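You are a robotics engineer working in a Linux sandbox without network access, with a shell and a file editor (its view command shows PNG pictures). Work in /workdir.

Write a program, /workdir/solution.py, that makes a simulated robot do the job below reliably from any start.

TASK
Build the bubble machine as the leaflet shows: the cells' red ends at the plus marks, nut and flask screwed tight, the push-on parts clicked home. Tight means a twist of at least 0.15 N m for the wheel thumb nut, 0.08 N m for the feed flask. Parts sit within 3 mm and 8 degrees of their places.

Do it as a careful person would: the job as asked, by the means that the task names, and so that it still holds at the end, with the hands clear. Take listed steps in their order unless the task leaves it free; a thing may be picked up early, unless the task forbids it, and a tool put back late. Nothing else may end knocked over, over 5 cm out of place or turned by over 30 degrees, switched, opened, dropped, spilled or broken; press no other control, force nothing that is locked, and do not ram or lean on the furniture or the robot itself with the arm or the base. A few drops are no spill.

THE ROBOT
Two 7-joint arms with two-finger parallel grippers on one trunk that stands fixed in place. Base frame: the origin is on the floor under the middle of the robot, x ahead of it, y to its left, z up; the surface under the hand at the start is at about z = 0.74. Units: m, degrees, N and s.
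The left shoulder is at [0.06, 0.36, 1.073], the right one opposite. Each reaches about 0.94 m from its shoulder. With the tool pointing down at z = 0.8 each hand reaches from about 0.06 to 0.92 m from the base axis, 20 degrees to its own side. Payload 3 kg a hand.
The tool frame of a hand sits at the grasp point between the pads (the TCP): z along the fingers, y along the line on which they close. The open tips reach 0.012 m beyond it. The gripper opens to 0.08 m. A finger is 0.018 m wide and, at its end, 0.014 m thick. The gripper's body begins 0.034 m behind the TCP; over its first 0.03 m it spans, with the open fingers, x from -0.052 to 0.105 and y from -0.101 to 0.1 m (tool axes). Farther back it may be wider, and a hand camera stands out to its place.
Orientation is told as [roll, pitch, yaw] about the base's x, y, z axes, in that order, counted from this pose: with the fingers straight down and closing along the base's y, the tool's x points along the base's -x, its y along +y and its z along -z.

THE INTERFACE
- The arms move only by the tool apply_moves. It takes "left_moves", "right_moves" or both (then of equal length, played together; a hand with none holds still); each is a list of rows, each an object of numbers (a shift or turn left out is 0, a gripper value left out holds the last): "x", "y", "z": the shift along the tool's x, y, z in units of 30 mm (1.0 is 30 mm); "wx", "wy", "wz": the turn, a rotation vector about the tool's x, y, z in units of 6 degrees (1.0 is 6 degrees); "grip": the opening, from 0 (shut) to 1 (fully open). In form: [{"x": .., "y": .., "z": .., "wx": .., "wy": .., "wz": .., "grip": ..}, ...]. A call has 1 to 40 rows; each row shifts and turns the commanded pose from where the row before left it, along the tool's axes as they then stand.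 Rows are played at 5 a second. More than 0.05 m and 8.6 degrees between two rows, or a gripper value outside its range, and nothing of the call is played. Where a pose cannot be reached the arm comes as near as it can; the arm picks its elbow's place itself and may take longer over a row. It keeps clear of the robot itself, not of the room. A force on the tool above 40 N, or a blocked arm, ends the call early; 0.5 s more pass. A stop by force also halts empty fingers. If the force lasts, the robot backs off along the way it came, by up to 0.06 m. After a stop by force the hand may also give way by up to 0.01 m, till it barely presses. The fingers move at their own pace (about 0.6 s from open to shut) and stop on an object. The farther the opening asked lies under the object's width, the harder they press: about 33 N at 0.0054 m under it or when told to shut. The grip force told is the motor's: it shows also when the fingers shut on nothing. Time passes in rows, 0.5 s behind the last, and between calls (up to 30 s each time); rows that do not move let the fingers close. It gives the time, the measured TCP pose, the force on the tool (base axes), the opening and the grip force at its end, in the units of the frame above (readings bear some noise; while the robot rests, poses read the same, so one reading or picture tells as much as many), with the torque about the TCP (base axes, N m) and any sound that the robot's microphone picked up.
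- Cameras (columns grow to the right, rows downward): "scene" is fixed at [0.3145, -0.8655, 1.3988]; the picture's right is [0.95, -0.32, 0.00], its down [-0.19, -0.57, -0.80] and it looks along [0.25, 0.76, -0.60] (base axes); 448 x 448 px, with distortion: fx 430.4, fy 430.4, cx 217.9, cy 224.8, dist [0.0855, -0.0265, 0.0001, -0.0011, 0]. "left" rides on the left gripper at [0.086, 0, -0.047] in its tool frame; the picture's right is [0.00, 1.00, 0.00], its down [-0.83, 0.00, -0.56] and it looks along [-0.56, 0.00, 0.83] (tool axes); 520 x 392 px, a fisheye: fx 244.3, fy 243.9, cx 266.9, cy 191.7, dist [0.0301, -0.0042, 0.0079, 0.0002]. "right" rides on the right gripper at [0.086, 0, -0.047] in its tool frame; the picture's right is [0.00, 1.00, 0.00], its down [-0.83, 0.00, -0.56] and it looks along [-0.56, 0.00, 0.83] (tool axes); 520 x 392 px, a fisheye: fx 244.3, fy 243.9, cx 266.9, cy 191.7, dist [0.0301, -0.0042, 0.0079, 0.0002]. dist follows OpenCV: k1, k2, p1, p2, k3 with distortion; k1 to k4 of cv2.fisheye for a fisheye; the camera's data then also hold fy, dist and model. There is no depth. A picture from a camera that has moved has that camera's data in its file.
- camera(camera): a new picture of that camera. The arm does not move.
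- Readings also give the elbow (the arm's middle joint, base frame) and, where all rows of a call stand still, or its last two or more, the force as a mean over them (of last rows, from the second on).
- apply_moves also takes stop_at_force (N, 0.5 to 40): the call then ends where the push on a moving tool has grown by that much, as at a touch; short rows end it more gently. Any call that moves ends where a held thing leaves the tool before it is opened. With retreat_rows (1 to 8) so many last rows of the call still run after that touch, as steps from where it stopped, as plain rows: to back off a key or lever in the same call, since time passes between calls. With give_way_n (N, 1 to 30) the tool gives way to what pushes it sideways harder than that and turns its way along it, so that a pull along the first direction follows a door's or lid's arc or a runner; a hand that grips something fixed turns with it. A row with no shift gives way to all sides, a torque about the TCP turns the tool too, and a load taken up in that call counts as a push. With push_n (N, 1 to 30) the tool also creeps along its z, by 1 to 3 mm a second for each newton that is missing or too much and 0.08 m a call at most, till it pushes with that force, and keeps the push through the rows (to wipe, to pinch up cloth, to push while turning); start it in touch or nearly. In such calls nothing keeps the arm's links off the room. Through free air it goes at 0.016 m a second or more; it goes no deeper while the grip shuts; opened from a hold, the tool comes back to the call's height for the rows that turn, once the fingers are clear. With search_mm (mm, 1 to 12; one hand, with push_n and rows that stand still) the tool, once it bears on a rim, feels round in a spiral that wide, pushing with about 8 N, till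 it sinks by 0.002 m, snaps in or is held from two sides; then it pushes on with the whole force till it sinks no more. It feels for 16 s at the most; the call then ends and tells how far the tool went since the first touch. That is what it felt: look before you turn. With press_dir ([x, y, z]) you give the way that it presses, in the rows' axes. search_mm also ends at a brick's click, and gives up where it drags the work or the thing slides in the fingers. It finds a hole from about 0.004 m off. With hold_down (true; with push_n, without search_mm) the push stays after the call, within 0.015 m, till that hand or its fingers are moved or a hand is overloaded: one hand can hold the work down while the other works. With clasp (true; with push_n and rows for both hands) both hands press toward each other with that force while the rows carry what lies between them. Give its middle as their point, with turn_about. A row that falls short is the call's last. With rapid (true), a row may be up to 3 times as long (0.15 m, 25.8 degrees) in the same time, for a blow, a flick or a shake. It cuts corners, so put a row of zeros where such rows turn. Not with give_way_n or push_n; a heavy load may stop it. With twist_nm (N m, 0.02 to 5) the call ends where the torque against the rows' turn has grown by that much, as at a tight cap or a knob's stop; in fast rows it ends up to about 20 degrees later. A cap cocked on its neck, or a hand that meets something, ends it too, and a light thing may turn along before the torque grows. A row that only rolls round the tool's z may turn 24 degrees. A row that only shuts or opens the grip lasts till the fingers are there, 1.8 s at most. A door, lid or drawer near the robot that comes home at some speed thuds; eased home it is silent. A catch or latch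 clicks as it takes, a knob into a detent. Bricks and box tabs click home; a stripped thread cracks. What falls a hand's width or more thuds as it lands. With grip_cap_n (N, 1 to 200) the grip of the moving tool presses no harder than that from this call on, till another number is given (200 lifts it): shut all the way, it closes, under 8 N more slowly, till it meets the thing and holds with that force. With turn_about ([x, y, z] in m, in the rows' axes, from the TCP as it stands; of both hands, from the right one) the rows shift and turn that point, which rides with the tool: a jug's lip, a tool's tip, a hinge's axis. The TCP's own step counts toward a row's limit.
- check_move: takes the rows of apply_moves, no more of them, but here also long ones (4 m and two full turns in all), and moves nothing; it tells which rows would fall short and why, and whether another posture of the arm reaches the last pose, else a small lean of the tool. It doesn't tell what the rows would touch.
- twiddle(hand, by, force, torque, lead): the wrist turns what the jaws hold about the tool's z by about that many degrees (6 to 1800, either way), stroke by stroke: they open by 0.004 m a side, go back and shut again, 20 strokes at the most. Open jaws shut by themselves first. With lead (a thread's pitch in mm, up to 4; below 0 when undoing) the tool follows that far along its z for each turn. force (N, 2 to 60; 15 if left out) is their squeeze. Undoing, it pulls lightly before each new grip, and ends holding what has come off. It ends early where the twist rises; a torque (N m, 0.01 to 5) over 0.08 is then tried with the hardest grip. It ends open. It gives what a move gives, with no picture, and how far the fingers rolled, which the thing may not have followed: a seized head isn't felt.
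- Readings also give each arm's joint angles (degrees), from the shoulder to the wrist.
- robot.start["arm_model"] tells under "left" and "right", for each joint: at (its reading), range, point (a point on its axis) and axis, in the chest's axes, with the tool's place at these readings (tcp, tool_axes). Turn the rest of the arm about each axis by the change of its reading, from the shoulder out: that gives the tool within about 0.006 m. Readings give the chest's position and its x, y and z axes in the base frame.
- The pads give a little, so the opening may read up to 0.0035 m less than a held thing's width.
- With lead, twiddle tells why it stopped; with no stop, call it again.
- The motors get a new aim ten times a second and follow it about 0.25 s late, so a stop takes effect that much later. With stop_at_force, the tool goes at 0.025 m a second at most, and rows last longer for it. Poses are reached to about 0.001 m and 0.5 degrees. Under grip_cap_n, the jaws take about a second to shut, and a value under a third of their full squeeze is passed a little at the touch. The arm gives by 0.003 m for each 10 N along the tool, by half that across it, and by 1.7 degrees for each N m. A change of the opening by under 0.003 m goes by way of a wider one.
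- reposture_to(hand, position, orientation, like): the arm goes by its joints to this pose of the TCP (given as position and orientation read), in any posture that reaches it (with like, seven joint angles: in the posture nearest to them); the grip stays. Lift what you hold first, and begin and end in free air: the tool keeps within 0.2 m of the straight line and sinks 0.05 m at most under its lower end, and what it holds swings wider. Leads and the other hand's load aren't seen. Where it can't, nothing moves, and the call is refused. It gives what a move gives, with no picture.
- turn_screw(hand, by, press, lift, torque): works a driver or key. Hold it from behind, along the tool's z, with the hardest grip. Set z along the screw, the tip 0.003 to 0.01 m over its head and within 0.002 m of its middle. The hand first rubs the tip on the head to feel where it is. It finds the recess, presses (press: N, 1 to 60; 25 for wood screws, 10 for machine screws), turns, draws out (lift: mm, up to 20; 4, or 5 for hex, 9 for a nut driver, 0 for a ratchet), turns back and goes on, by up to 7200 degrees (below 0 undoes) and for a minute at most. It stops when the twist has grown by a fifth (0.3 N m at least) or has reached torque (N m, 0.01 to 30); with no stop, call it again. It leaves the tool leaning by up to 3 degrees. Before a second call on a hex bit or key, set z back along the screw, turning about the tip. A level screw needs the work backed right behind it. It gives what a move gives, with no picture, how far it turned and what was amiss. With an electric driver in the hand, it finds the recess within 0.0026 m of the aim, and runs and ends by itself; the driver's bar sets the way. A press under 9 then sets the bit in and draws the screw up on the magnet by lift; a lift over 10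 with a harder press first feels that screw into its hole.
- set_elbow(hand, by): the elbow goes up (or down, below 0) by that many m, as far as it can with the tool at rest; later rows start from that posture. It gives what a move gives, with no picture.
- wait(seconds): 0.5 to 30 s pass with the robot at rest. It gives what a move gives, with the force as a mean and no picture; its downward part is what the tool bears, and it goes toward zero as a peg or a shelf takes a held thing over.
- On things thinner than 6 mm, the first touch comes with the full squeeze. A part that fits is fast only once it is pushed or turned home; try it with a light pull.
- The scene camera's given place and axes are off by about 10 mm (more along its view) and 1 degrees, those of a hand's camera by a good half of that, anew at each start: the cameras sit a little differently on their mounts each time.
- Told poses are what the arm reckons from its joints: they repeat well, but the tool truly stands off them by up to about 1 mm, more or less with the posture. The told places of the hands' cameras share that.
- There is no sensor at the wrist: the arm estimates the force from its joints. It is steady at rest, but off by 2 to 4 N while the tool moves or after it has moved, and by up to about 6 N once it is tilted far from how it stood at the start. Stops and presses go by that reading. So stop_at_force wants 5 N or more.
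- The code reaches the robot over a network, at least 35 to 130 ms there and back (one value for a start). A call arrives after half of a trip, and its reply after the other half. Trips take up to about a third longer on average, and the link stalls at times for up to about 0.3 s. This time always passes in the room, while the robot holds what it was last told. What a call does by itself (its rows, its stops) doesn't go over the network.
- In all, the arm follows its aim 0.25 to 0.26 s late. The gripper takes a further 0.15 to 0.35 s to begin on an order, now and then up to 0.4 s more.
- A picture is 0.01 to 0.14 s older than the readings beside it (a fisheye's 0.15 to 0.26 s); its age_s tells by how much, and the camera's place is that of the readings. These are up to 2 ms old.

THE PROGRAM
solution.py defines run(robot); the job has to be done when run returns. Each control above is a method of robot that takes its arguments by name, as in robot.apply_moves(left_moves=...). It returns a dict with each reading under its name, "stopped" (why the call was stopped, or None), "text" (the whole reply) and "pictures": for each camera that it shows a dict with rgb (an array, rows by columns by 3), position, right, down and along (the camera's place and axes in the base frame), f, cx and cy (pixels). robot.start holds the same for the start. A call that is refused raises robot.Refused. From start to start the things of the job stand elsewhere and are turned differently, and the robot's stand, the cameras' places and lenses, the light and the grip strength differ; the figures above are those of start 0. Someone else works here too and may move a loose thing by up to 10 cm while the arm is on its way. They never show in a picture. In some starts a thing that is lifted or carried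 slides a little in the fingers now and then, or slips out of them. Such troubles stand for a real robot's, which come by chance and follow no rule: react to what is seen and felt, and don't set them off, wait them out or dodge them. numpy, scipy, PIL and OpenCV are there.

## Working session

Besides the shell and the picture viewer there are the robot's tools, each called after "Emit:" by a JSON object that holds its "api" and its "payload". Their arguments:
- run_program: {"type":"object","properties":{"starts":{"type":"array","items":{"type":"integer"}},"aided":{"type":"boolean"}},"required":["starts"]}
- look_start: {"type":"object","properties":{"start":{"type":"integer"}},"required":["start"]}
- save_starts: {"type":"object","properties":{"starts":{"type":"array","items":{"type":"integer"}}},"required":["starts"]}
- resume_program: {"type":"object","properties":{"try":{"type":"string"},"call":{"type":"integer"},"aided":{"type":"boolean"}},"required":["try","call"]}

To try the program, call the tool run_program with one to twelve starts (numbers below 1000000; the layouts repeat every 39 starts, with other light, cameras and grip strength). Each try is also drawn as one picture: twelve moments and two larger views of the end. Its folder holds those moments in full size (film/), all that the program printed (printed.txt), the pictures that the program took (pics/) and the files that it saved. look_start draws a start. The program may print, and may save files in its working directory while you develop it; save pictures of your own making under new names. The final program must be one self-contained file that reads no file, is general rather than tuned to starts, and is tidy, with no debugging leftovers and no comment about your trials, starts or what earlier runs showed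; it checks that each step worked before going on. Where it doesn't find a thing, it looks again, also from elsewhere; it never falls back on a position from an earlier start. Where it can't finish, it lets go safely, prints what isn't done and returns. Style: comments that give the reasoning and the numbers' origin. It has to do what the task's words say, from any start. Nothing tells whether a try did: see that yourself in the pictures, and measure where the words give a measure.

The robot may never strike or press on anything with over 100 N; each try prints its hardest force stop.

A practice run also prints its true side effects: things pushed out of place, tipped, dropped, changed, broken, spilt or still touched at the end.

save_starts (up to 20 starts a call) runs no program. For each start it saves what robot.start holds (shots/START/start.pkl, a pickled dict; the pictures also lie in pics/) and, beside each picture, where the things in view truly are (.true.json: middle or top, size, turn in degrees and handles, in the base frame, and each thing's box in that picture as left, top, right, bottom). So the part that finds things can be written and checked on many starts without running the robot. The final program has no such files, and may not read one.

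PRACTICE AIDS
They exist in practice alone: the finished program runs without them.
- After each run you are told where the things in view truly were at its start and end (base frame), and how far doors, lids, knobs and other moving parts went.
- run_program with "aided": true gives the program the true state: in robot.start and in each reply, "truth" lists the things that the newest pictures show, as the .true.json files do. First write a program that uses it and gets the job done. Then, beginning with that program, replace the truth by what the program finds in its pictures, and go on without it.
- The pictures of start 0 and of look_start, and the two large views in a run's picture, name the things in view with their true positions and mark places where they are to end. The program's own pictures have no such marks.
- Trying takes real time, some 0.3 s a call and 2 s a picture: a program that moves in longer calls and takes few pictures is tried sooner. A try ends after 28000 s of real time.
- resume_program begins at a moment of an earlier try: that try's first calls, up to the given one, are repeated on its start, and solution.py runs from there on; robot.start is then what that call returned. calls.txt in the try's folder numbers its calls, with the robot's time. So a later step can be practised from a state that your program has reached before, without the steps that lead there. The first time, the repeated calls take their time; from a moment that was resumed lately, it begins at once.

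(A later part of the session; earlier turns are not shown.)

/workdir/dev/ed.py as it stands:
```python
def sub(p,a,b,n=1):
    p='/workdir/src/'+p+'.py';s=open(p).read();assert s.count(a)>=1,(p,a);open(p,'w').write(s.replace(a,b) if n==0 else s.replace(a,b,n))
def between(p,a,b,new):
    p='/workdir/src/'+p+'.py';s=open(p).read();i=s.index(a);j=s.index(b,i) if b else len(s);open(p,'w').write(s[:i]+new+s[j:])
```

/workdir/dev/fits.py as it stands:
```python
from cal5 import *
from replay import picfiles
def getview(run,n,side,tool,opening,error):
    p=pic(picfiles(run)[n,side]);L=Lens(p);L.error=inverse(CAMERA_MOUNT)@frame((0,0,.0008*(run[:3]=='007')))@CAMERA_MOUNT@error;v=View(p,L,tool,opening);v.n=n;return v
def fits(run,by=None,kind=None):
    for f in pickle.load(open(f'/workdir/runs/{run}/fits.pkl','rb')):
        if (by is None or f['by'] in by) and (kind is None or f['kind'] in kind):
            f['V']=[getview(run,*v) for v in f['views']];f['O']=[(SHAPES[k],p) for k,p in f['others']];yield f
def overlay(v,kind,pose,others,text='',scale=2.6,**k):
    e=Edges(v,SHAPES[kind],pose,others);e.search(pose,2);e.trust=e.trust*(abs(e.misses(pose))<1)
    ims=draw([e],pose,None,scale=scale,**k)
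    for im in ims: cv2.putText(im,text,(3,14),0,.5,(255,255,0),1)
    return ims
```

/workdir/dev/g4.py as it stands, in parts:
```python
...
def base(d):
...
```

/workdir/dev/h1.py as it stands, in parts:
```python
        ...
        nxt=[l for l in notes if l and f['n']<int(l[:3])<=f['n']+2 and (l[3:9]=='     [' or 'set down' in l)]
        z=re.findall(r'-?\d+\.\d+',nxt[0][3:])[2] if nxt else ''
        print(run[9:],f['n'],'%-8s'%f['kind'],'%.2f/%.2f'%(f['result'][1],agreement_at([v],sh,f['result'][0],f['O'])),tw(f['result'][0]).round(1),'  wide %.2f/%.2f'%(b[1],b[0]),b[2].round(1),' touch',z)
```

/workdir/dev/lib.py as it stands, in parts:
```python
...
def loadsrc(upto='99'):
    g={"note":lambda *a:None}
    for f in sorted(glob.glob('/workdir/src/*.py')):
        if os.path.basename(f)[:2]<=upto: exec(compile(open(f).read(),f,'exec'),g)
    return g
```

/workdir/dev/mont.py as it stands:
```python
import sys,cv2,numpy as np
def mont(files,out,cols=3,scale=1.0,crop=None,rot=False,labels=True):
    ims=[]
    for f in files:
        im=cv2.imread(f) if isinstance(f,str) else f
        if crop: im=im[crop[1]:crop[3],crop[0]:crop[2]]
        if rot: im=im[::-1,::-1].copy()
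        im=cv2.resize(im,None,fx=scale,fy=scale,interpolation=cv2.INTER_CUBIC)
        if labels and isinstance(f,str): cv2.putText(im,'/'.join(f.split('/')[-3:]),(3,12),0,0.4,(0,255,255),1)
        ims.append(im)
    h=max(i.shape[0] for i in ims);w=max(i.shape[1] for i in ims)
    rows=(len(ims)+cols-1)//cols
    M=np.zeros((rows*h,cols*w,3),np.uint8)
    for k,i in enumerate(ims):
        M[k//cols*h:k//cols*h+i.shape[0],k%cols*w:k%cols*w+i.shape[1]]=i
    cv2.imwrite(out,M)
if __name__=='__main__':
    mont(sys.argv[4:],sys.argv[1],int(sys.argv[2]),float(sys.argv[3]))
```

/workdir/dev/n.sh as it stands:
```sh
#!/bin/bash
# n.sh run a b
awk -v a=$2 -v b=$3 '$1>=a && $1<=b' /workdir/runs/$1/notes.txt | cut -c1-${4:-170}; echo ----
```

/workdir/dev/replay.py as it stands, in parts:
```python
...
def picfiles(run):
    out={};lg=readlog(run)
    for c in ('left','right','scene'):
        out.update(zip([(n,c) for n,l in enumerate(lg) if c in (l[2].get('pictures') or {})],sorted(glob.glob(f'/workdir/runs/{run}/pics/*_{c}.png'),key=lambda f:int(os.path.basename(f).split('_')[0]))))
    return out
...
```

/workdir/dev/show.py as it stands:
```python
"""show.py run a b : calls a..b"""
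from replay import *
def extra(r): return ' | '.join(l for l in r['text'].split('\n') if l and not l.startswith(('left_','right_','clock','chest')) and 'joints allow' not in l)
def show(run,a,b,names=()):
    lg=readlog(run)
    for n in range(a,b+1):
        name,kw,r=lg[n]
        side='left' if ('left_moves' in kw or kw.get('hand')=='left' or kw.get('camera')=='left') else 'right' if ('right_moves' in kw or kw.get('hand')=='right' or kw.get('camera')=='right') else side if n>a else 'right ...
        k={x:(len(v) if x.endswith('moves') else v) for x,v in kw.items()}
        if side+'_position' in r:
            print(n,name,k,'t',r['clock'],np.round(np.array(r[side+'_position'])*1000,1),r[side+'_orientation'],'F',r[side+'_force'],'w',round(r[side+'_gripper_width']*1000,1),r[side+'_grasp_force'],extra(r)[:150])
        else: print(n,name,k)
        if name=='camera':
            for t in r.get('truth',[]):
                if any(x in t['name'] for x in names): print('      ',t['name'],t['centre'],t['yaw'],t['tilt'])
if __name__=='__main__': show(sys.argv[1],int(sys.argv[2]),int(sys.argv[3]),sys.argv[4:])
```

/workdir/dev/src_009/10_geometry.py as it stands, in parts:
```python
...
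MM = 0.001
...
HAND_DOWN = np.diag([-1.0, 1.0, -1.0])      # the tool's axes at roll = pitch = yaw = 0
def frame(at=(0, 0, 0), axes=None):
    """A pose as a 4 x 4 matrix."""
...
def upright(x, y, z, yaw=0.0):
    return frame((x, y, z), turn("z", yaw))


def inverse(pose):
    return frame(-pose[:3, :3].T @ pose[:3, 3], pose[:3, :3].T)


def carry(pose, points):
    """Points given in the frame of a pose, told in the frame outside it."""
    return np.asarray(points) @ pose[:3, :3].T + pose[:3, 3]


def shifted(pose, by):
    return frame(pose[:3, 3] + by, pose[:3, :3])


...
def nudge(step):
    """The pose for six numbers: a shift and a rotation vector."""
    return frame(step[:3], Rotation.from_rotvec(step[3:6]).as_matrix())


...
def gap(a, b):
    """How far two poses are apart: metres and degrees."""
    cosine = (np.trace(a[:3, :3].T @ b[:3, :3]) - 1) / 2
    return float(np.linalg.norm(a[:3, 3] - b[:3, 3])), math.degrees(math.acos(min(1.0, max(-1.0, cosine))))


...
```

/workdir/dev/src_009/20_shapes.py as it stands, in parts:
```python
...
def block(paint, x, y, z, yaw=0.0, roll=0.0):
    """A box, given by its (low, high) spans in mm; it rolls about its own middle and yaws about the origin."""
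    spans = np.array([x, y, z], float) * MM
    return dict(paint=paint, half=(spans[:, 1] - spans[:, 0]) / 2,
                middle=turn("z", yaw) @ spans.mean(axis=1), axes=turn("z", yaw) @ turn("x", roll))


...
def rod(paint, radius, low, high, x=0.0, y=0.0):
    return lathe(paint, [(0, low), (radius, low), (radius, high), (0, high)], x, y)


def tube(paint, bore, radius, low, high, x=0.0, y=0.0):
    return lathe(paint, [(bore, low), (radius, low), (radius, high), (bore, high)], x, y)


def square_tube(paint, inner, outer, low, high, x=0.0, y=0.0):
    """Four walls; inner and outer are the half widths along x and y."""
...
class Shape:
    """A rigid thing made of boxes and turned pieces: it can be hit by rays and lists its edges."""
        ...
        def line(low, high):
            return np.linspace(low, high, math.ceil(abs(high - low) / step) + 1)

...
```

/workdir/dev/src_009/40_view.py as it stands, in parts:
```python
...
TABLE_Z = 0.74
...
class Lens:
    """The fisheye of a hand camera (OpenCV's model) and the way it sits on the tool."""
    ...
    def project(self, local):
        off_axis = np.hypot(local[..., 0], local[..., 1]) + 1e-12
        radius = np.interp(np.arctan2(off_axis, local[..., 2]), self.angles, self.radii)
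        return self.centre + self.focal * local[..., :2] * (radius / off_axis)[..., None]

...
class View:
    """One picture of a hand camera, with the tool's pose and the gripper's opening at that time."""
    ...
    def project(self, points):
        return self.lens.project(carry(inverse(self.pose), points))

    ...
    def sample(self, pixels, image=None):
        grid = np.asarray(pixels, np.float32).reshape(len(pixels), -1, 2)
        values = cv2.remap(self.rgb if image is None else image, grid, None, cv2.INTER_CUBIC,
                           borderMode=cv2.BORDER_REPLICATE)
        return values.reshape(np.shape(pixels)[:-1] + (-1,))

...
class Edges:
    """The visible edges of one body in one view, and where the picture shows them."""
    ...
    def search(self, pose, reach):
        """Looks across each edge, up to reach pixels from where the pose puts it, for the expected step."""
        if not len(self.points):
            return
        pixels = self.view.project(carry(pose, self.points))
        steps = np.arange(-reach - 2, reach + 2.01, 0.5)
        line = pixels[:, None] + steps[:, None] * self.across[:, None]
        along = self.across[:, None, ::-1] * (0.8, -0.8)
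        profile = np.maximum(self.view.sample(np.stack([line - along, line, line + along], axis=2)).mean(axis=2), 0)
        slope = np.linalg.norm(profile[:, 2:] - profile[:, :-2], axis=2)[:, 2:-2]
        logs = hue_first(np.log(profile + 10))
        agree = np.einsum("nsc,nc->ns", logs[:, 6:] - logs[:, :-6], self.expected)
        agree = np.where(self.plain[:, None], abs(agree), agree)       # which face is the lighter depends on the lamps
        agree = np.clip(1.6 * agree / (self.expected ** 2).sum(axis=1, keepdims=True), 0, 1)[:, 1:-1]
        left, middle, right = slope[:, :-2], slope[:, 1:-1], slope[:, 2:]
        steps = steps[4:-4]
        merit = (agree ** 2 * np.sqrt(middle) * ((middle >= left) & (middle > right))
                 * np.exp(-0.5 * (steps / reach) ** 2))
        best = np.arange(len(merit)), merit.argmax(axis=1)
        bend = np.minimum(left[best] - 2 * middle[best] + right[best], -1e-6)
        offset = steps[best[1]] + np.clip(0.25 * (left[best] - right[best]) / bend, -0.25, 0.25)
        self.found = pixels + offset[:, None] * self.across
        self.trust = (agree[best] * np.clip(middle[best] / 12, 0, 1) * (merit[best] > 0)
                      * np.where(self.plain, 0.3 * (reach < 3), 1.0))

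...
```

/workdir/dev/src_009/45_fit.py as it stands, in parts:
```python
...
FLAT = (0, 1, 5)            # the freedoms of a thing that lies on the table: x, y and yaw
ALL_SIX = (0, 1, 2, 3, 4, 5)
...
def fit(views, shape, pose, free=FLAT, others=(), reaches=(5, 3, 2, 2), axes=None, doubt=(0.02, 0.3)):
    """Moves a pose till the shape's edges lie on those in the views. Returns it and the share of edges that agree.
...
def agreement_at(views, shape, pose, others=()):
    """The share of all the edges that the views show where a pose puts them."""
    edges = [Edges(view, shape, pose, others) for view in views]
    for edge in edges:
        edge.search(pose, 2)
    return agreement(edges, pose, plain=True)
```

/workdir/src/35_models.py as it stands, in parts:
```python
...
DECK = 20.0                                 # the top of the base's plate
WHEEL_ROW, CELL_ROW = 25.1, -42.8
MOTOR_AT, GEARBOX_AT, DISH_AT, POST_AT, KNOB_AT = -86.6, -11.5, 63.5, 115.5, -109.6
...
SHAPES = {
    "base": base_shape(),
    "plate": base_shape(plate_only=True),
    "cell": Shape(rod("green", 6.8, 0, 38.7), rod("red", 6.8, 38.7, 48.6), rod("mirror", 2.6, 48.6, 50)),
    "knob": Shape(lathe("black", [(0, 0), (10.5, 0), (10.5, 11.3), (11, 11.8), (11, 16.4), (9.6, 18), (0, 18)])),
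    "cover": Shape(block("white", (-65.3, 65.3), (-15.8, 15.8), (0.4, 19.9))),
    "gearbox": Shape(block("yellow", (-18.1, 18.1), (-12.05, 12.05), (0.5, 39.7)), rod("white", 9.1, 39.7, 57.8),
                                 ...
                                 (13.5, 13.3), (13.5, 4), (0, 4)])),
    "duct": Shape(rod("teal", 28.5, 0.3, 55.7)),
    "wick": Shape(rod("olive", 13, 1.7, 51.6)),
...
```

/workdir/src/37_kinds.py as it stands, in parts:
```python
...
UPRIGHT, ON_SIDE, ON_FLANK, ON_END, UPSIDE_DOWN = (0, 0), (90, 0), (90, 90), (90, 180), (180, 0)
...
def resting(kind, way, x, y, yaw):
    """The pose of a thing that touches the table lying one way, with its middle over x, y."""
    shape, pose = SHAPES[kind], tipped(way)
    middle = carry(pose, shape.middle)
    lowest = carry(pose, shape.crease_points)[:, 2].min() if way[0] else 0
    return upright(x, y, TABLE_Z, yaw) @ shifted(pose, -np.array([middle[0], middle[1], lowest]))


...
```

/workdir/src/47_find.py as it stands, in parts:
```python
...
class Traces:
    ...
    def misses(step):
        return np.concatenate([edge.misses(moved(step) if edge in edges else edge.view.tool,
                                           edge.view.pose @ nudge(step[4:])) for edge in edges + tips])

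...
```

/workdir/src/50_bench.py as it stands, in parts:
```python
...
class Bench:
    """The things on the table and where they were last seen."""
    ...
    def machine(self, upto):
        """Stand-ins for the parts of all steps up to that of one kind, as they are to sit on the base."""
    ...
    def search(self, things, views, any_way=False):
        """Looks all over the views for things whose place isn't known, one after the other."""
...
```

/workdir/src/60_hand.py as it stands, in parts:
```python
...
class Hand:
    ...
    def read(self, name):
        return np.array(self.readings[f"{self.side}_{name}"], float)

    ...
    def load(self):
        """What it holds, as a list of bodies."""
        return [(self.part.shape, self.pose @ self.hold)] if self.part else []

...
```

View /workdir/v/a.png

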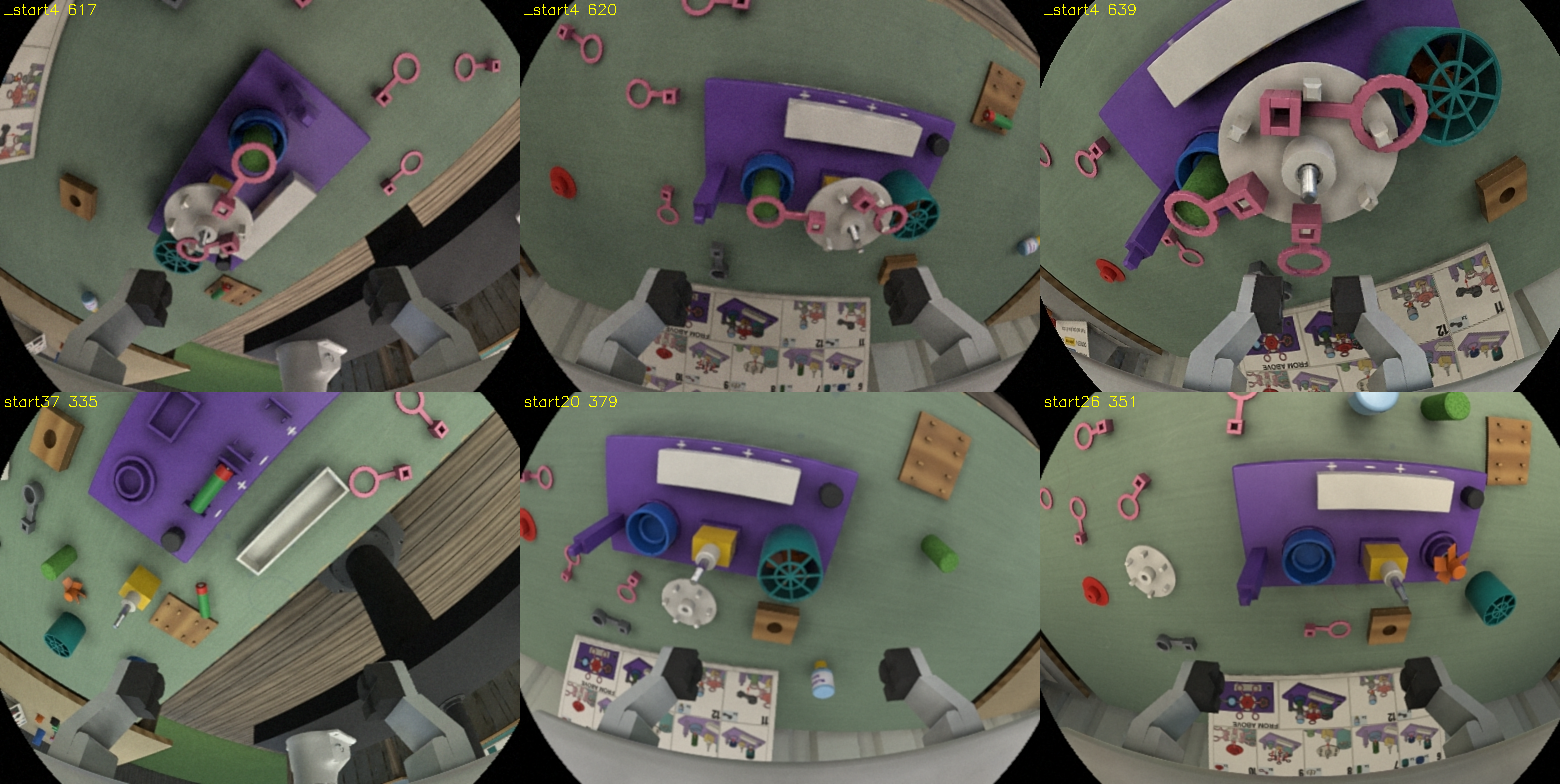

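```bash
cd /workdir && dev/n.sh 010_start25 126 168 150; dev/n.sh 010_start26 140 162 150; grep -n "calibrated" runs/010_start26/notes.txt; dev/n.sh 010_start37 815 845 150;  cd dev; python show.py 010_start25 130 157 cover | grep -E "^  " | uniq; python show.py 010_start26 146 152 cover | cut -c1-200 | tail -9
```

```text
129   base 0.87 [-0.1 -0.2 -0.1 -0.2 -0.1 0.9]
129   seated knob 0.95 [0.06 -0.34 -0.62] 0.05
129 cover mount left 1.07 3.59 53.60 45.60 [458.2 143.7 756.0] [565.3 75.4 776.6] 0.00 0.01 31.60 0.00 0.00
133   hover 0.00 [12.3 -12.3 0.0] 0.00
133 TROUBLE the battery cover isn't where it was
141   search cover 0.78 [1171.1 400.0 750.1] 0.00
141 NO ERRAND cover
142   short 11.38 left hand out of reach, approached as far as the arm can: row 16 (row 16: the arm is stretched; short by 0.012 m and 0.0 degrees) [-
143   short 12.29 left hand out of reach, approached as far as the arm can: row 3 (row 3: the arm is stretched; short by 0.012 m and 0.0 degrees) [-1.
146   search cover 0.56 [1152.7 419.0 755.8] 90.00
146 NO ERRAND cover
152   search cover 0.70 [473.1 78.8 749.8] 180.00
152 cover RELAY left 25.57 22.79 53.60 45.60 [472.9 23.9 756.2] [476.8 545.6 860.2] 37.50 52.50 31.60 90.00 90.00
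156   hover 0.93 [3.9 3.6 0.0] 1.04
156 TROUBLE things have been moved round the battery cover
158 cover RELAY left 25.28 22.78 53.60 45.60 [477.8 27.6 756.2] [476.8 545.6 860.2] 37.50 52.50 31.60 90.00 90.00
162   hover 0.95 [-0.09 -0.26 0.00] 0.02
165   grip 31.50 [22.3] [-0.2 -0.1 -0.0 0.9 -1.7 -1.2]
167 DROP cover [476.8 314.2 935.8]
167 TROUBLE the battery cover slipped out of the fingers
----
141     [-0.44 -0.44 -0.18] [-0.9 1.6 2.3] heard: snap | stopped in row 6 (left hand): the force on the tool chan
145   base 0.87 [0.2 -0.3 0.3 -0.0 0.2 2.0]
145   seated knob 0.95 [0.02 -0.19 -0.71] 0.10
145 cover mount left 8.44 3.63 39.60 45.60 [606.7 0.2 756.0] [670.1 5.6 776.0] 0.00 0.01 31.60 0.00 0.00
149   hover 0.90 [2.0 0.1 0.0] 0.54
151 TROUBLE the fingers met something on their way down to the battery cover
159   search cover 0.86 [608.4 -0.0 750.1] 0.00
159 cover RELAY right 6.85 4.91 39.60 45.60 [603.6 -49.8 756.0] [556.7 -520.0 756.0] 0.00 0.00 31.60 0.00 0.00
----
1: 17 calibrated right 0.88 [713.6 -6.4 740.5] -90.27 [-2.6 -0.4 -2.3 -7.2 5.2 9.6]
2: 43 calibrated left 0.85 [713.2 -6.1 739.6] -90.57 [-0.9 3.6 -11.8 -5.6 0.3 -3.3]
815 DROP wick [524.9 45.0 814.7]
815 TROUBLE the foam wick slipped out of the fingers
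823   search wick 0.93 [526.7 45.5 766.6] 0.00
823 flask RELAY right 2.47 1.69 56 48 [844.3 -28.5 784.6] [673.7 -555.7 784.6] 30.00 30.00 34 0.00 0.00
828   hover 0.45 [2.7 4.7 0.0] 0.00
828 TROUBLE the feed flask isn't where it was
836   search flask 0.83 [845.8 -26.5 770.0] 0.00
836 flask RELAY right 2.51 1.70 56 48 [844.8 -27.6 784.6] [673.7 -555.7 784.6] 30.00 30.00 34 0.00 0.00
840   hover 0.68 [-1.1 -1.2 0.0] 0.00
843   grip 33.00 [24.2] [0.2 0.3 0.7 0.4 -5.2 0.7]
845 DROP flask [811.5 -127.7 874.9]
845 TROUBLE the feed flask slipped out of the fingers
----
       battery cover [0.477, 0.082, 0.75] -89.0 0
146 apply_moves {'left_moves': 6} t 305.4 [ 6.065e+02 -1.000e-01  8.600e+02] [0.2, 0.0, -94.7] F [0.5, 1.3, 1.1] w 39.2 0.1 
147 apply_moves {'left_moves': 5, 'stop_at_force': 10.5} t 308.4 [606.5  -0.  800.7] [0.1, -0.1, -94.6] F [-0.2, 0.7, 1.2] w 39.2 0.0 
148 wait {'seconds': 0.5} t 309.4 [606.5  -0.  801. ] [0.1, -0.1, -94.7] F [-1.9, 1.0, 0.5] w 39.2 0.1 
149 camera {'camera': 'left'}
       battery cover [0.609, 0.0, 0.75] -95.0 0
150 apply_moves {'left_moves': 5} t 311.8 [6.087e+02 3.000e-01 7.908e+02] [0.1, -0.1, -95.7] F [1.1, 0.8, 3.2] w 39.2 0.0 
151 apply_moves {'left_moves': 9, 'stop_at_force': 7.0} t 313.6 [6.093e+02 5.000e-01 7.718e+02] [0.2, -0.1, -95.7] F [-0.2, 1.8, 2.0] w 39.2 0.1 stopped in row 7 (left hand): the force on the tool cha
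152 wait {'seconds': 1.0} t 315.2 [6.094e+02 6.000e-01 7.718e+02] [0.1, -0.1, -95.7] F [0.1, 0.3, 2.0] w 39.2 0.1 
```

```bash
cd /workdir && dev/n.sh 010_start9 1080 1100 200; dev/n.sh 010_start9 984 998 200; dev/n.sh 010_start20 236 246; grep -h "  hold" runs/010_*/notes.txt | awk '$3<0.55' | cut -c1-100 | head -30; grep -h " wheel \| parent hub" runs/010_start37/notes.txt | cut -c1-100
```

```text
1082   base 0.87 [0.1 -0.7 -0.1 0.2 0.1 -4.4]
1082   parent hub 0.73 0.76 [0.9 0.2 -0.0 0.0 0.0 4.5] 176.66
1083 wheel -3.34 hub ?
1089   turned  [2.7 1.4 -1.1] 13.70
1095   base 0.82 [-0.1 -0.0 0.0 0.1 0.0 0.2]
1095   parent hub 0.75 0.77 [-0.1 0.2 0.0 0.0 -0.0 -46.5] 177.34
1096 wheel -2.66 hub ?
----
985   base 0.90 [-0.1 -0.4 -0.0 -0.1 0.0 2.1]
985   parent hub 0.69 0.81 [0.3 -0.2 -0.0 -0.0 0.0 -4.2] -172.09
986 wheel 7.91 hub ?
991   turned  [-1.10 0.40 -0.90] 13.70
996   base 0.86 [-0.0 0.0 0.1 0.0 0.0 -0.6]
996   parent hub 0.66 0.80 [0.0 -0.1 -0.0 -0.0 0.0 -9.4] 179.46
997 wheel -0.54 hub ?
997 nut mount right 0.28 1.20 49 41 [643.6 -345.1 757.5] [525.4 -78.2 853.8] 0.00 0.02 27 0.00 0.00
----
237   base 0.90 [0.3 -0.2 0.0 -0.0 -0.1 0.0]
237   hold 0.38 5.03 -0.15 [-0.1 0.3 5.0 -0.9 -2.5 -15.4] 16.80
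239     [0.2 -0.5 10.1] [0.40 -0.80 0.00] stopped in row 4 (left hand): the force on the tool changed by as much
240     [1.9 -0.8 9.4] [-1.7 0.9 5.5] the left tool went since the first touch: [0.0018, -0.0005, -0.0007]
245   base 0.91 [-0.3 -0.0 -0.0 -0.0 0.1 -0.3]
245   hold 0.28 -0.53 0.33 [-0.2 0.2 -0.1 -1.6 2.4 -31.5] 16.90
245 TROUBLE the wheel gearbox has turned in the fingers
----
377   hold 0.47 -0.35 -0.29 [1.2 -0.1 -0.2 -0.6 -2.1 -0.9] 21.20
322   hold 0.19 -0.48 -0.63 [0.3 -0.1 -0.1 -0.4 -1.6 3.5] 21.50
237   hold 0.38 5.03 -0.15 [-0.1 0.3 5.0 -0.9 -2.5 -15.4] 16.80
245   hold 0.28 -0.53 0.33 [-0.2 0.2 -0.1 -1.6 2.4 -31.5] 16.90
251   hold 0.27 0.07 0.15 [-0.2 0.1 -0.1 -1.0 0.6 -28.7] 16.90
895   hold 0.43 -0.86 -1.53 [-0.1 -0.0 -0.2 -0.2 -26.8 -1.4] 13.70
 97 TROUBLE the fingers didn't close on the wheel gearbox
113 TROUBLE the fingers didn't close on the wheel gearbox
129 TROUBLE the fingers didn't close on the wheel gearbox
145 TROUBLE the fingers didn't close on the wheel gearbox
162 TROUBLE the fingers didn't close on the wheel gearbox
178 TROUBLE the fingers didn't close on the wheel gearbox
195 TROUBLE the fingers didn't close on the wheel gearbox
212 TROUBLE the fingers didn't close on the wheel gearbox
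228 TROUBLE the fingers didn't close on the wheel gearbox
245 TROUBLE the fingers didn't close on the wheel gearbox
262 TROUBLE the fingers didn't close on the wheel gearbox
278 TROUBLE the fingers didn't close on the wheel gearbox
1090   parent hub 0.72 0.93 [0.5 -0.7 -0.0 -0.0 0.0 -3.3] -179.62
1096   parent hub 0.65 0.86 [0.1 0.6 -0.0 -0.0 -0.0 -31.5] 178.57
1108   parent hub 0.71 0.79 [-0.4 -0.4 0.0 -0.0 0.0 -1.8] 178.47
1114   parent hub 0.63 0.80 [1.4 0.3 -0.0 -0.0 0.0 -5.1] 178.18
1126   parent hub 0.53 0.61 [-0.8 0.1 0.0 -0.0 0.0 -4.0] 177.95
1132   parent hub 0.59 0.72 [-1.2 1.1 0.0 0.0 0.0 -33.8] 176.01
1144   parent hub 0.62 0.67 [0.0 0.6 -0.0 0.0 -0.0 -1.6] 175.92
1150   parent hub 0.62 0.68 [-0.1 -1.6 -0.0 -0.0 -0.0 31.8] 177.74
1162   parent hub 0.49 0.57 [0.6 -1.3 -0.0 -0.0 0.0 -8.3] 177.26
1169   parent hub 0.56 0.66 [1.6 -0.2 -0.0 -0.0 0.0 3.5] 177.47
1181   parent hub 0.49 0.55 [-0.1 0.8 0.0 -0.0 0.0 -0.3] 177.45
1187   parent hub 0.56 0.61 [0.1 1.3 0.0 0.0 -0.0 14.8] 178.30
1190   parent hub 0.69 0.82 [-0.1 -0.2 -0.0 0.0 -0.0 0.9] 178.34
1191 wheel -1.66 hub -1.0
1203   parent hub 0.60 0.71 [-0.1 0.4 0.0 -0.0 0.0 -5.2] 178.05
1216   parent hub 0.75 0.85 [-0.1 -1.3 -0.0 -0.0 -0.0 43.5] -179.46
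1257   parent hub 0.72 0.77 [0.2 0.4 0.0 0.0 -0.0 0.7] -179.42
1258 wheel 0.58 hub 1.0
```

```bash
cd /workdir/dev && cat lib.py && sed -n 1,2p cal5.py && grep -n "def draw" -A22 *.py | head -40; cat t1.py | head -30; cat ed.py
```

```text
import os;os.environ.setdefault("OMP_NUM_THREADS","1");os.environ.setdefault("OPENBLAS_NUM_THREADS","1")
import glob,os,json,pickle,sys
def loadsrc(upto='99'):
    g={"note":lambda *a:None}
    for f in sorted(glob.glob('/workdir/src/*.py')):
        if os.path.basename(f)[:2]<=upto: exec(compile(open(f).read(),f,'exec'),g)
    return g
from logs import *
from mont import mont
meas.py:52:def draw(E,pose,out,scale=4,cols=3,size=None,gain=1.3,at=None,raw=False):
meas.py-53-    ims=[]
meas.py-54-    for e in E:
meas.py-55-        if not len(e.points): continue
meas.py-56-        px=e.view.project(carry(pose,e.points));c=(px.min(0)+px.max(0))/2 if at is None else e.view.project(carry(pose,np.array(at)*MM))
meas.py-57-        w=size or (np.ptp(px,axis=0).max()+16);k=scale*150/w
meas.py-58-        M=np.array([[-k,0,k*c[0]+75*scale],[0,-k,k*c[1]+75*scale]])
meas.py-59-        im=cv2.warpAffine(np.clip(e.view.rgb[:,:,::-1]*gain,0,255).astype(np.uint8),M,(int(150*scale),int(150*scale)),flags=cv2.INTER_CUBIC)
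meas.py-60-        if raw: ims.append(im.copy())
meas.py-61-        for p,t in zip(px@M[:,:2].T+M[:,2],e.trust): cv2.circle(im,(int(p[0]*8),int(p[1]*8)),9,(0,255,255) if t>.1 else (0,0,255),-1,cv2.LINE_AA,3)
meas.py-62-        ims.append(im)
meas.py-63-    from mont import mont
meas.py-64-    if out: mont(ims,out,cols)
meas.py-65-    return ims
meas.py-66-cv2.setNumThreads(1)
from fits import *
from replay import readlog as rl
import time
run='009_start6';lg=rl(run);F=pickle.load(open(f'../runs/{run}/fits.pkl','rb'))
err={v[1]:v[4] for f in F for v in f['views'] if f['n']>60}
def viewat(n):
    side=lg[n][1]['camera'];r=lg[n-1][2];return getview(run,n,side,toolpose(r,side),r[side+'_gripper_width'],err[side])
ns=[n for n in range(108,135) if lg[n][0]=='camera'];print(ns)
f=[f for f in F if f['by']=='measure_base' and f['n']<110][-1]
W=Bench();W.base.pose=f['result'][0];left=list(W.parts)
for k,p in f['others']:
    t=next((t for t in left if t.kind==k),None)
    if k=='leaflet': W.leaflet.pose=p
    elif t: t.pose=p;left.remove(t)
print([t.kind for t in left],[t.middle for t in W.parts if t.kind=='cell'])
for n in ns[:5]: print(n,[(t['centre'],t['yaw'],t['tilt']) for t in lg[n][2]['truth'] if 'cell' in t['name'] and 'rack' not in t['name']])
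c=[t for t in W.parts if t.kind=='cell'][0];c.pose=None;c.last_seen=np.array(lg[108][2]['left_position'])
for k in (2,5):
    V=[viewat(n) for n in ns[:k]];t=time.time()
    T=Traces(V,c.shape,W.bodies([c]));print('traces',time.time()-t)
    for spot in itertools.islice(T.spots(c.last_seen),2):
        print('spot',spot,time.time()-t)
        for pose in T.poses(spot):
            m,p=W.measure(c,best_views(V,spot,4,W.bodies([c])),[pose],3*MM);print('  ',(carry(pose,c.shape.middle)/MM).round(0),pose[:3,2].round(2),'->%.2f'%m,(carry(p,c.shape.middle)/MM).round(1),p[:3,2].round(2),'%.1f'%(time.time()-t))
def sub(p,a,b,n=1):
    p='/workdir/src/'+p+'.py';s=open(p).read();assert s.count(a)>=1,(p,a);open(p,'w').write(s.replace(a,b) if n==0 else s.replace(a,b,n))
def between(p,a,b,new):
    p='/workdir/src/'+p+'.py';s=open(p).read();i=s.index(a);j=s.index(b,i) if b else len(s);open(p,'w').write(s[:i]+new+s[j:])
```

```bash
cd /workdir/dev && cat > dv.py <<'E'
"""views and truth from a run's log, with today's source"""
from lib import *
import re,functools
globals().update(G:=loadsrc())
from replay import readlog as _rl,picfiles
from mont import mont
cv2.setNumThreads(1)
readlog=functools.cache(_rl)
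@functools.cache
def calib(run):
    out={}
    for l in open(f'/workdir/runs/{run}/notes.txt'):
        if 'calibrated' in l:
            w=l.split();v=[float(x) for x in re.findall(r'-?\d+\.\d+',l)];out[w[2]]=nudge(np.array(v[5:11])*MM);out['base']=upright(v[1]*MM,v[2]*MM,TABLE_Z,v[4])
    return out
def toolpose(r,s): return frame(r[s+'_position'],Rotation.from_euler('xyz',r[s+'_orientation'],degrees=True).as_matrix()@HAND_DOWN)
@functools.lru_cache(60)
def viewat(run,n):
    lg=readlog(run);s=lg[n][1]['camera'];r=lg[n-1][2];p=dict(lg[n][2]['pictures'][s],rgb=cv2.imread(picfiles(run)[n,s])[:,:,::-1].copy())
    L=Lens(p);L.error=calib(run)[s];v=View(p,L,toolpose(r,s),r[s+'_gripper_width']);v.n=n;return v
def cams(run,a=0,b=10**9): return [n for n,l in enumerate(readlog(run)) if a<=n<=b and l[0]=='camera' and l[1]['camera']!='scene']
def truth(run,n,name): return [t for t in readlog(run)[n][2].get('truth',[]) if name in t['name'] and 'rack' not in t['name'] and 'stand' not in t['name']]
def over(v,shape,pose,others=(),text='',size=390,gain=1.3,dots=True):
    e=Edges(v,shape,pose,others);e.search(pose,2);ok=(abs(e.misses(pose))<1)&(e.trust>.15) if len(e.points) else []
    c=v.project(carry(pose,shape.middle));w=2.3*shape.radius/np.linalg.norm(carry(pose,shape.middle)-v.eye)*244+10;k=size/w
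    M=np.array([[k,0,size/2-k*c[0]],[0,k,size/2-k*c[1]]]);im=cv2.warpAffine(np.clip(v.rgb[:,:,::-1]*gain,0,255).astype(np.uint8),M,(size,size),flags=cv2.INTER_CUBIC)
    if dots and len(e.points):
        for p,t in zip(v.project(carry(pose,e.points))@M[:,:2].T+M[:,2],ok): cv2.circle(im,(int(p[0]*8),int(p[1]*8)),8,(0,255,255) if t else (0,0,255),-1,cv2.LINE_AA,3)
    cv2.putText(im,text,(3,14),0,.45,(255,255,0),1);return im
def save(ims,cols=4): mont(ims,'/workdir/v/a.png',cols)
E
cat > m1.py <<'E'
from dv import *
def cover(w,t=2.5): return Shape(*square_tube("white",(65.3-w,15.8-w),(65.3,15.8),0.4,19.9-t),block("white",(-65.3,65.3),(-15.8,15.8),(19.9-t,19.9)))
v=viewat('010_start9',315);p=resting('cover',UPSIDE_DOWN,.333,-.031,-101);p,a=fit([v],SHAPES['cover'],p);ims=[]
for w in (1.5,2,2.5,3):
    print(w,[round(agreement_at([v],cover(w,t),p),2) for t in (1.5,2,2.5,3)])
ims.append(over(v,cover(2.5),p,size=520))
run='010_start11';v=viewat(run,322);b=fit([v],SHAPES['plate'],calib(run)['base'])[0];p=b@upright(MOTOR_AT*MM,WHEEL_ROW*MM,DECK*MM);p,a=fit([v],SHAPES['duct'],p);print(a)
g=(np.arange(520)/520-.5)*.065;pts=carry(p,np.stack([*np.meshgrid(g,g),np.full((520,520),.0557)],-1));im=np.clip(v.sample(v.project(pts))[:,:,::-1]*2,0,255).astype(np.uint8)
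for r in range(0,31,5): cv2.line(im,(260+r*8,255),(260+r*8,265),(0,255,255))
ims.append(im)
v=viewat('010_start9',295);p=resting('cover',UPRIGHT,.377,-.035,-98);p,a=fit([v],SHAPES['cover'],p);ims.append(over(v,cover(2.5),p,size=520))
save(ims,3)
E
python m1.py
```

```text
1.5 [0.45, 0.48, 0.45, 0.46]
2 [0.55, 0.54, 0.5, 0.48]
2.5 [0.79, 0.79, 0.78, 0.76]
3 [0.68, 0.71, 0.69, 0.71]
0.9026548672566371
```

View /workdir/v/a.png

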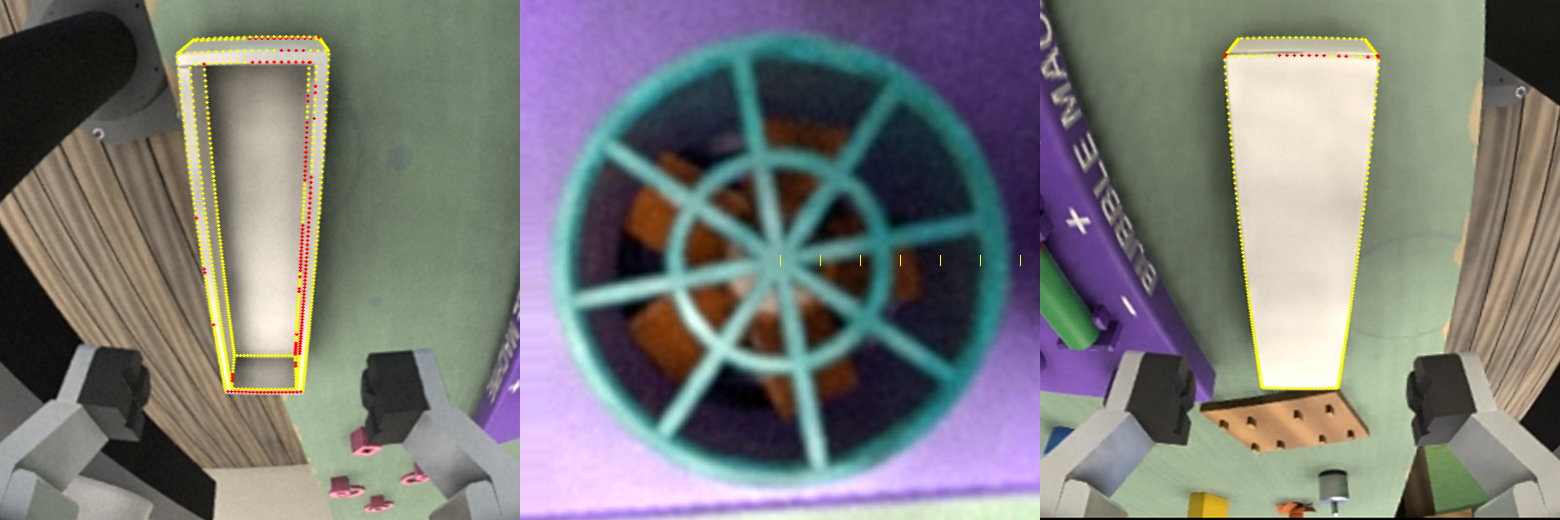

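```bash
cd /workdir/dev && cat > m2.py <<'E'
from dv import *
ims=[]
for run in ('010_start11','010_start1','010_start4','010_start20','010_start9','010_start37'):
    L=open(f'../runs/{run}/notes.txt').read().split('\n');on=False
    for l in L:
        if ' mount ' in l or 'RELAY' in l: on=' hub ' in l
        if on and '  hold' in l:
            n=int(l.split()[0]);v=viewat(run,n);W=Bench();W.base.pose=fit([v],SHAPES['plate'],calib(run)['base'])[0]
            O=[(SHAPES['base'],W.base.pose)]+[(g.shape,g.pose) for g in W.machine('wick')]
            held=v.tool@inverse(frame((0,0,.019),HAND_DOWN));ax=v.tool[:3,:3]
            p,a=fit([v],SHAPES['hub'],held,ALL_SIX,O,(5,3,2,2),ax,((2*MM,.3*MM,.4*MM),(.005,.01,.05)))
            ims.append(over(v,SHAPES['hub'],p,O,f'{run} {a:.2f} {agreement_at([v],SHAPES["hub"],p,O):.2f}',size=400));print(run,n,l[:30],round(a,2));break
save(ims,3)
E
python m2.py
```

```text
010_start11 322 322   hold 0.19 -0.48 -0.63 [0 0.17
010_start1 377 377   hold 0.47 -0.35 -0.29 [1 0.27
010_start4 562 562   hold 0.55 -3.18 1.23 [-0 0.26
010_start20 559 559   hold 0.75 -0.27 -0.65 [0 0.69
010_start9 821 821   hold 0.73 0.12 -0.28 [0. 0.72
010_start37 1058 1058   hold 0.72 -0.34 -0.21 [ 0.73
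```

View /workdir/v/a.png

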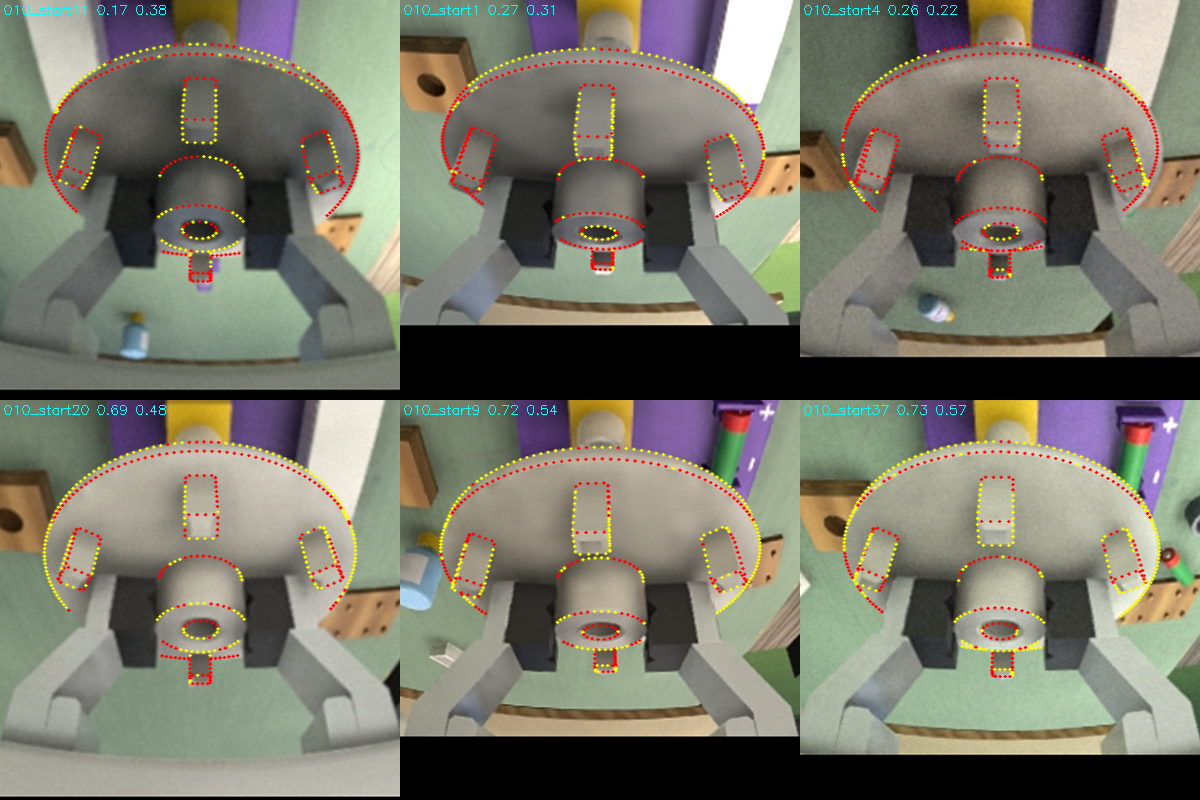

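```bash
cd /workdir/dev && cp -r ../src src_010 && python - <<'E'
from ed import *
between('40_view','        agree = np.einsum("nsc,nc->ns", logs','        left, middle, right','''        both, hue = (np.einsum("nsc,nc->ns", logs[:, 6:] - logs[:, :-6], step)
                     / np.maximum((step ** 2).sum(axis=1, keepdims=True), 0.06 ** 2)
                     for step in (self.expected, self.expected - self.expected.mean(axis=1, keepdims=True)))
        # Which of two like faces is the lighter depends on the lamps, and in the hand's shadow only the hue is left.
        agree = np.clip(1.6 * np.where(self.plain[:, None], abs(both), np.maximum(both, 0.8 * hue)), 0, 1)[:, 1:-1]
''')
sub('35_models','''    "cover": Shape(block("white", (-65.3, 65.3), (-15.8, 15.8), (0.4, 19.9))),''','''    "cover": Shape(*square_tube("white", (62.8, 13.3), (65.3, 15.8), 0.4, 17.9),
                   block("white", (-65.3, 65.3), (-15.8, 15.8), (17.9, 19.9))),''')
sub('35_models','''    "duct": Shape(rod("teal", 28.5, 0.3, 55.7)),''','''    # The duct's inside looks teal from either end, as if it had a floor halfway; the grille's ring marks its top.
    "duct": Shape(tube("teal", 25.5, 28.5, 0.3, 55.7), rod("teal", 25.5, 27, 29), tube("teal", 12, 14, 53.7, 55.7)),''')
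E
python m2.py; cat > reg.py <<'E'
"""refits the logged fits of 009 runs with the old and the new edge search"""
from dv import *
import lib
O={"note":lambda *a:None}
for f in sorted(glob.glob('/workdir/dev/src_010/*.py')): exec(compile(open(f).read(),f,'exec'),O)
rows=collections.defaultdict(list)
for run in ('009_start0','009_start6','009_start8'):
    for f in pickle.load(open(f'../runs/{run}/fits.pkl','rb')):
        if f['by'] not in ('check_hold','sits_right','measure','measure_base','measure_mounted') or len(f['views'])>1 or f['result'][1]<.5: continue
        n,side,tool,op,err=f['views'][0];lg=readlog(run);p=dict(lg[n][2]['pictures'][side],rgb=cv2.imread(picfiles(run)[n,side])[:,:,::-1].copy());out=[]
        for g in (O,G):
            L=g['Lens'](p);L.error=err;v=g['View'](p,L,tool,op);S=g['SHAPES'];oth=[(S[k],q) for k,q in f['others']];p0=f['result'][0]
            q,a=g['fit']([v],S[f['kind']],shifted(p0,np.array([.7,-.7,0])*MM),FLAT,oth);b=g['fit']([v],S[f['kind']],shifted(p0,np.array([9,9,0])*MM),FLAT,oth,(2,),doubt=(1e-5,1e-4))[1];out.append((q,a,b))
        rows[f['kind']].append((gap(out[0][0],out[1][0])[0]/MM,out[0][1],out[1][1],out[0][2],out[1][2]))
for k,r in rows.items(): r=np.array(r);print(k,len(r),'shift %.2f max %.2f'%(r[:,0].mean(),r[:,0].max()),'agree',r[:,1:3].mean(0).round(2),'min',r[:,1:3].min(0).round(2),'false',r[:,3:].mean(0).round(2))
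E
time python reg.py
```

```text
010_start11 322 322   hold 0.19 -0.48 -0.63 [0 0.83
010_start1 377 377   hold 0.47 -0.35 -0.29 [1 0.77
010_start4 562 562   hold 0.55 -3.18 1.23 [-0 0.42
010_start20 559 559   hold 0.75 -0.27 -0.65 [0 0.79
010_start9 821 821   hold 0.73 0.12 -0.28 [0. 0.91
010_start37 1058 1058   hold 0.72 -0.34 -0.21 [ 0.94
cell 16 shift 0.02 max 0.09 agree [0.92 0.93] min [0.79 0.79] false [0.02 0.02]
base 128 shift 0.01 max 0.64 agree [0.89 0.89] min [0.66 0.75] false [0.04 0.05]
gearbox 12 shift 0.00 max 0.01 agree [0.88 0.9 ] min [0.58 0.63] false [0.03 0.04]
knob 6 shift 0.00 max 0.01 agree [0.99 0.99] min [0.95 0.95] false [0.04 0.09]
cover 8 shift 0.01 max 0.01 agree [0.95 0.97] min [0.84 0.92] false [0.03 0.04]
wand 41 shift 0.01 max 0.08 agree [0.87 0.87] min [0.55 0.55] false [0.04 0.05]
arm 18 shift 0.13 max 1.50 agree [0.82 0.88] min [0.61 0.68] false [0.07 0.08]
motor 6 shift 0.01 max 0.02 agree [0.71 0.74] min [0.66 0.68] false [0.08 0.09]
fan 6 shift 0.00 max 0.01 agree [0.92 0.92] min [0.88 0.88] false [0.06 0.06]
dish 15 shift 0.33 max 3.67 agree [0.78 0.84] min [0.46 0.5 ] false [0.08 0.09]
duct 6 shift 0.08 max 0.14 agree [0.89 0.9 ] min [0.74 0.77] false [0.07 0.07]
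wick 13 shift 0.01 max 0.02 agree [0.82 0.83] min [0.51 0.51] false [0.05 0.05]
hub 226 shift 0.02 max 0.54 agree [0.79 0.82] min [0.52 0.57] false [0.11 0.12]
nut 6 shift 0.00 max 0.01 agree [0.98 0.98] min [0.92 0.91] false [0.02 0.02]
flask 6 shift 0.03 max 0.10 agree [0.84 0.86] min [0.67 0.74] false [0.05 0.05]
real	1m15.348s
user	1m14.895s
sys	0m0.288s
```

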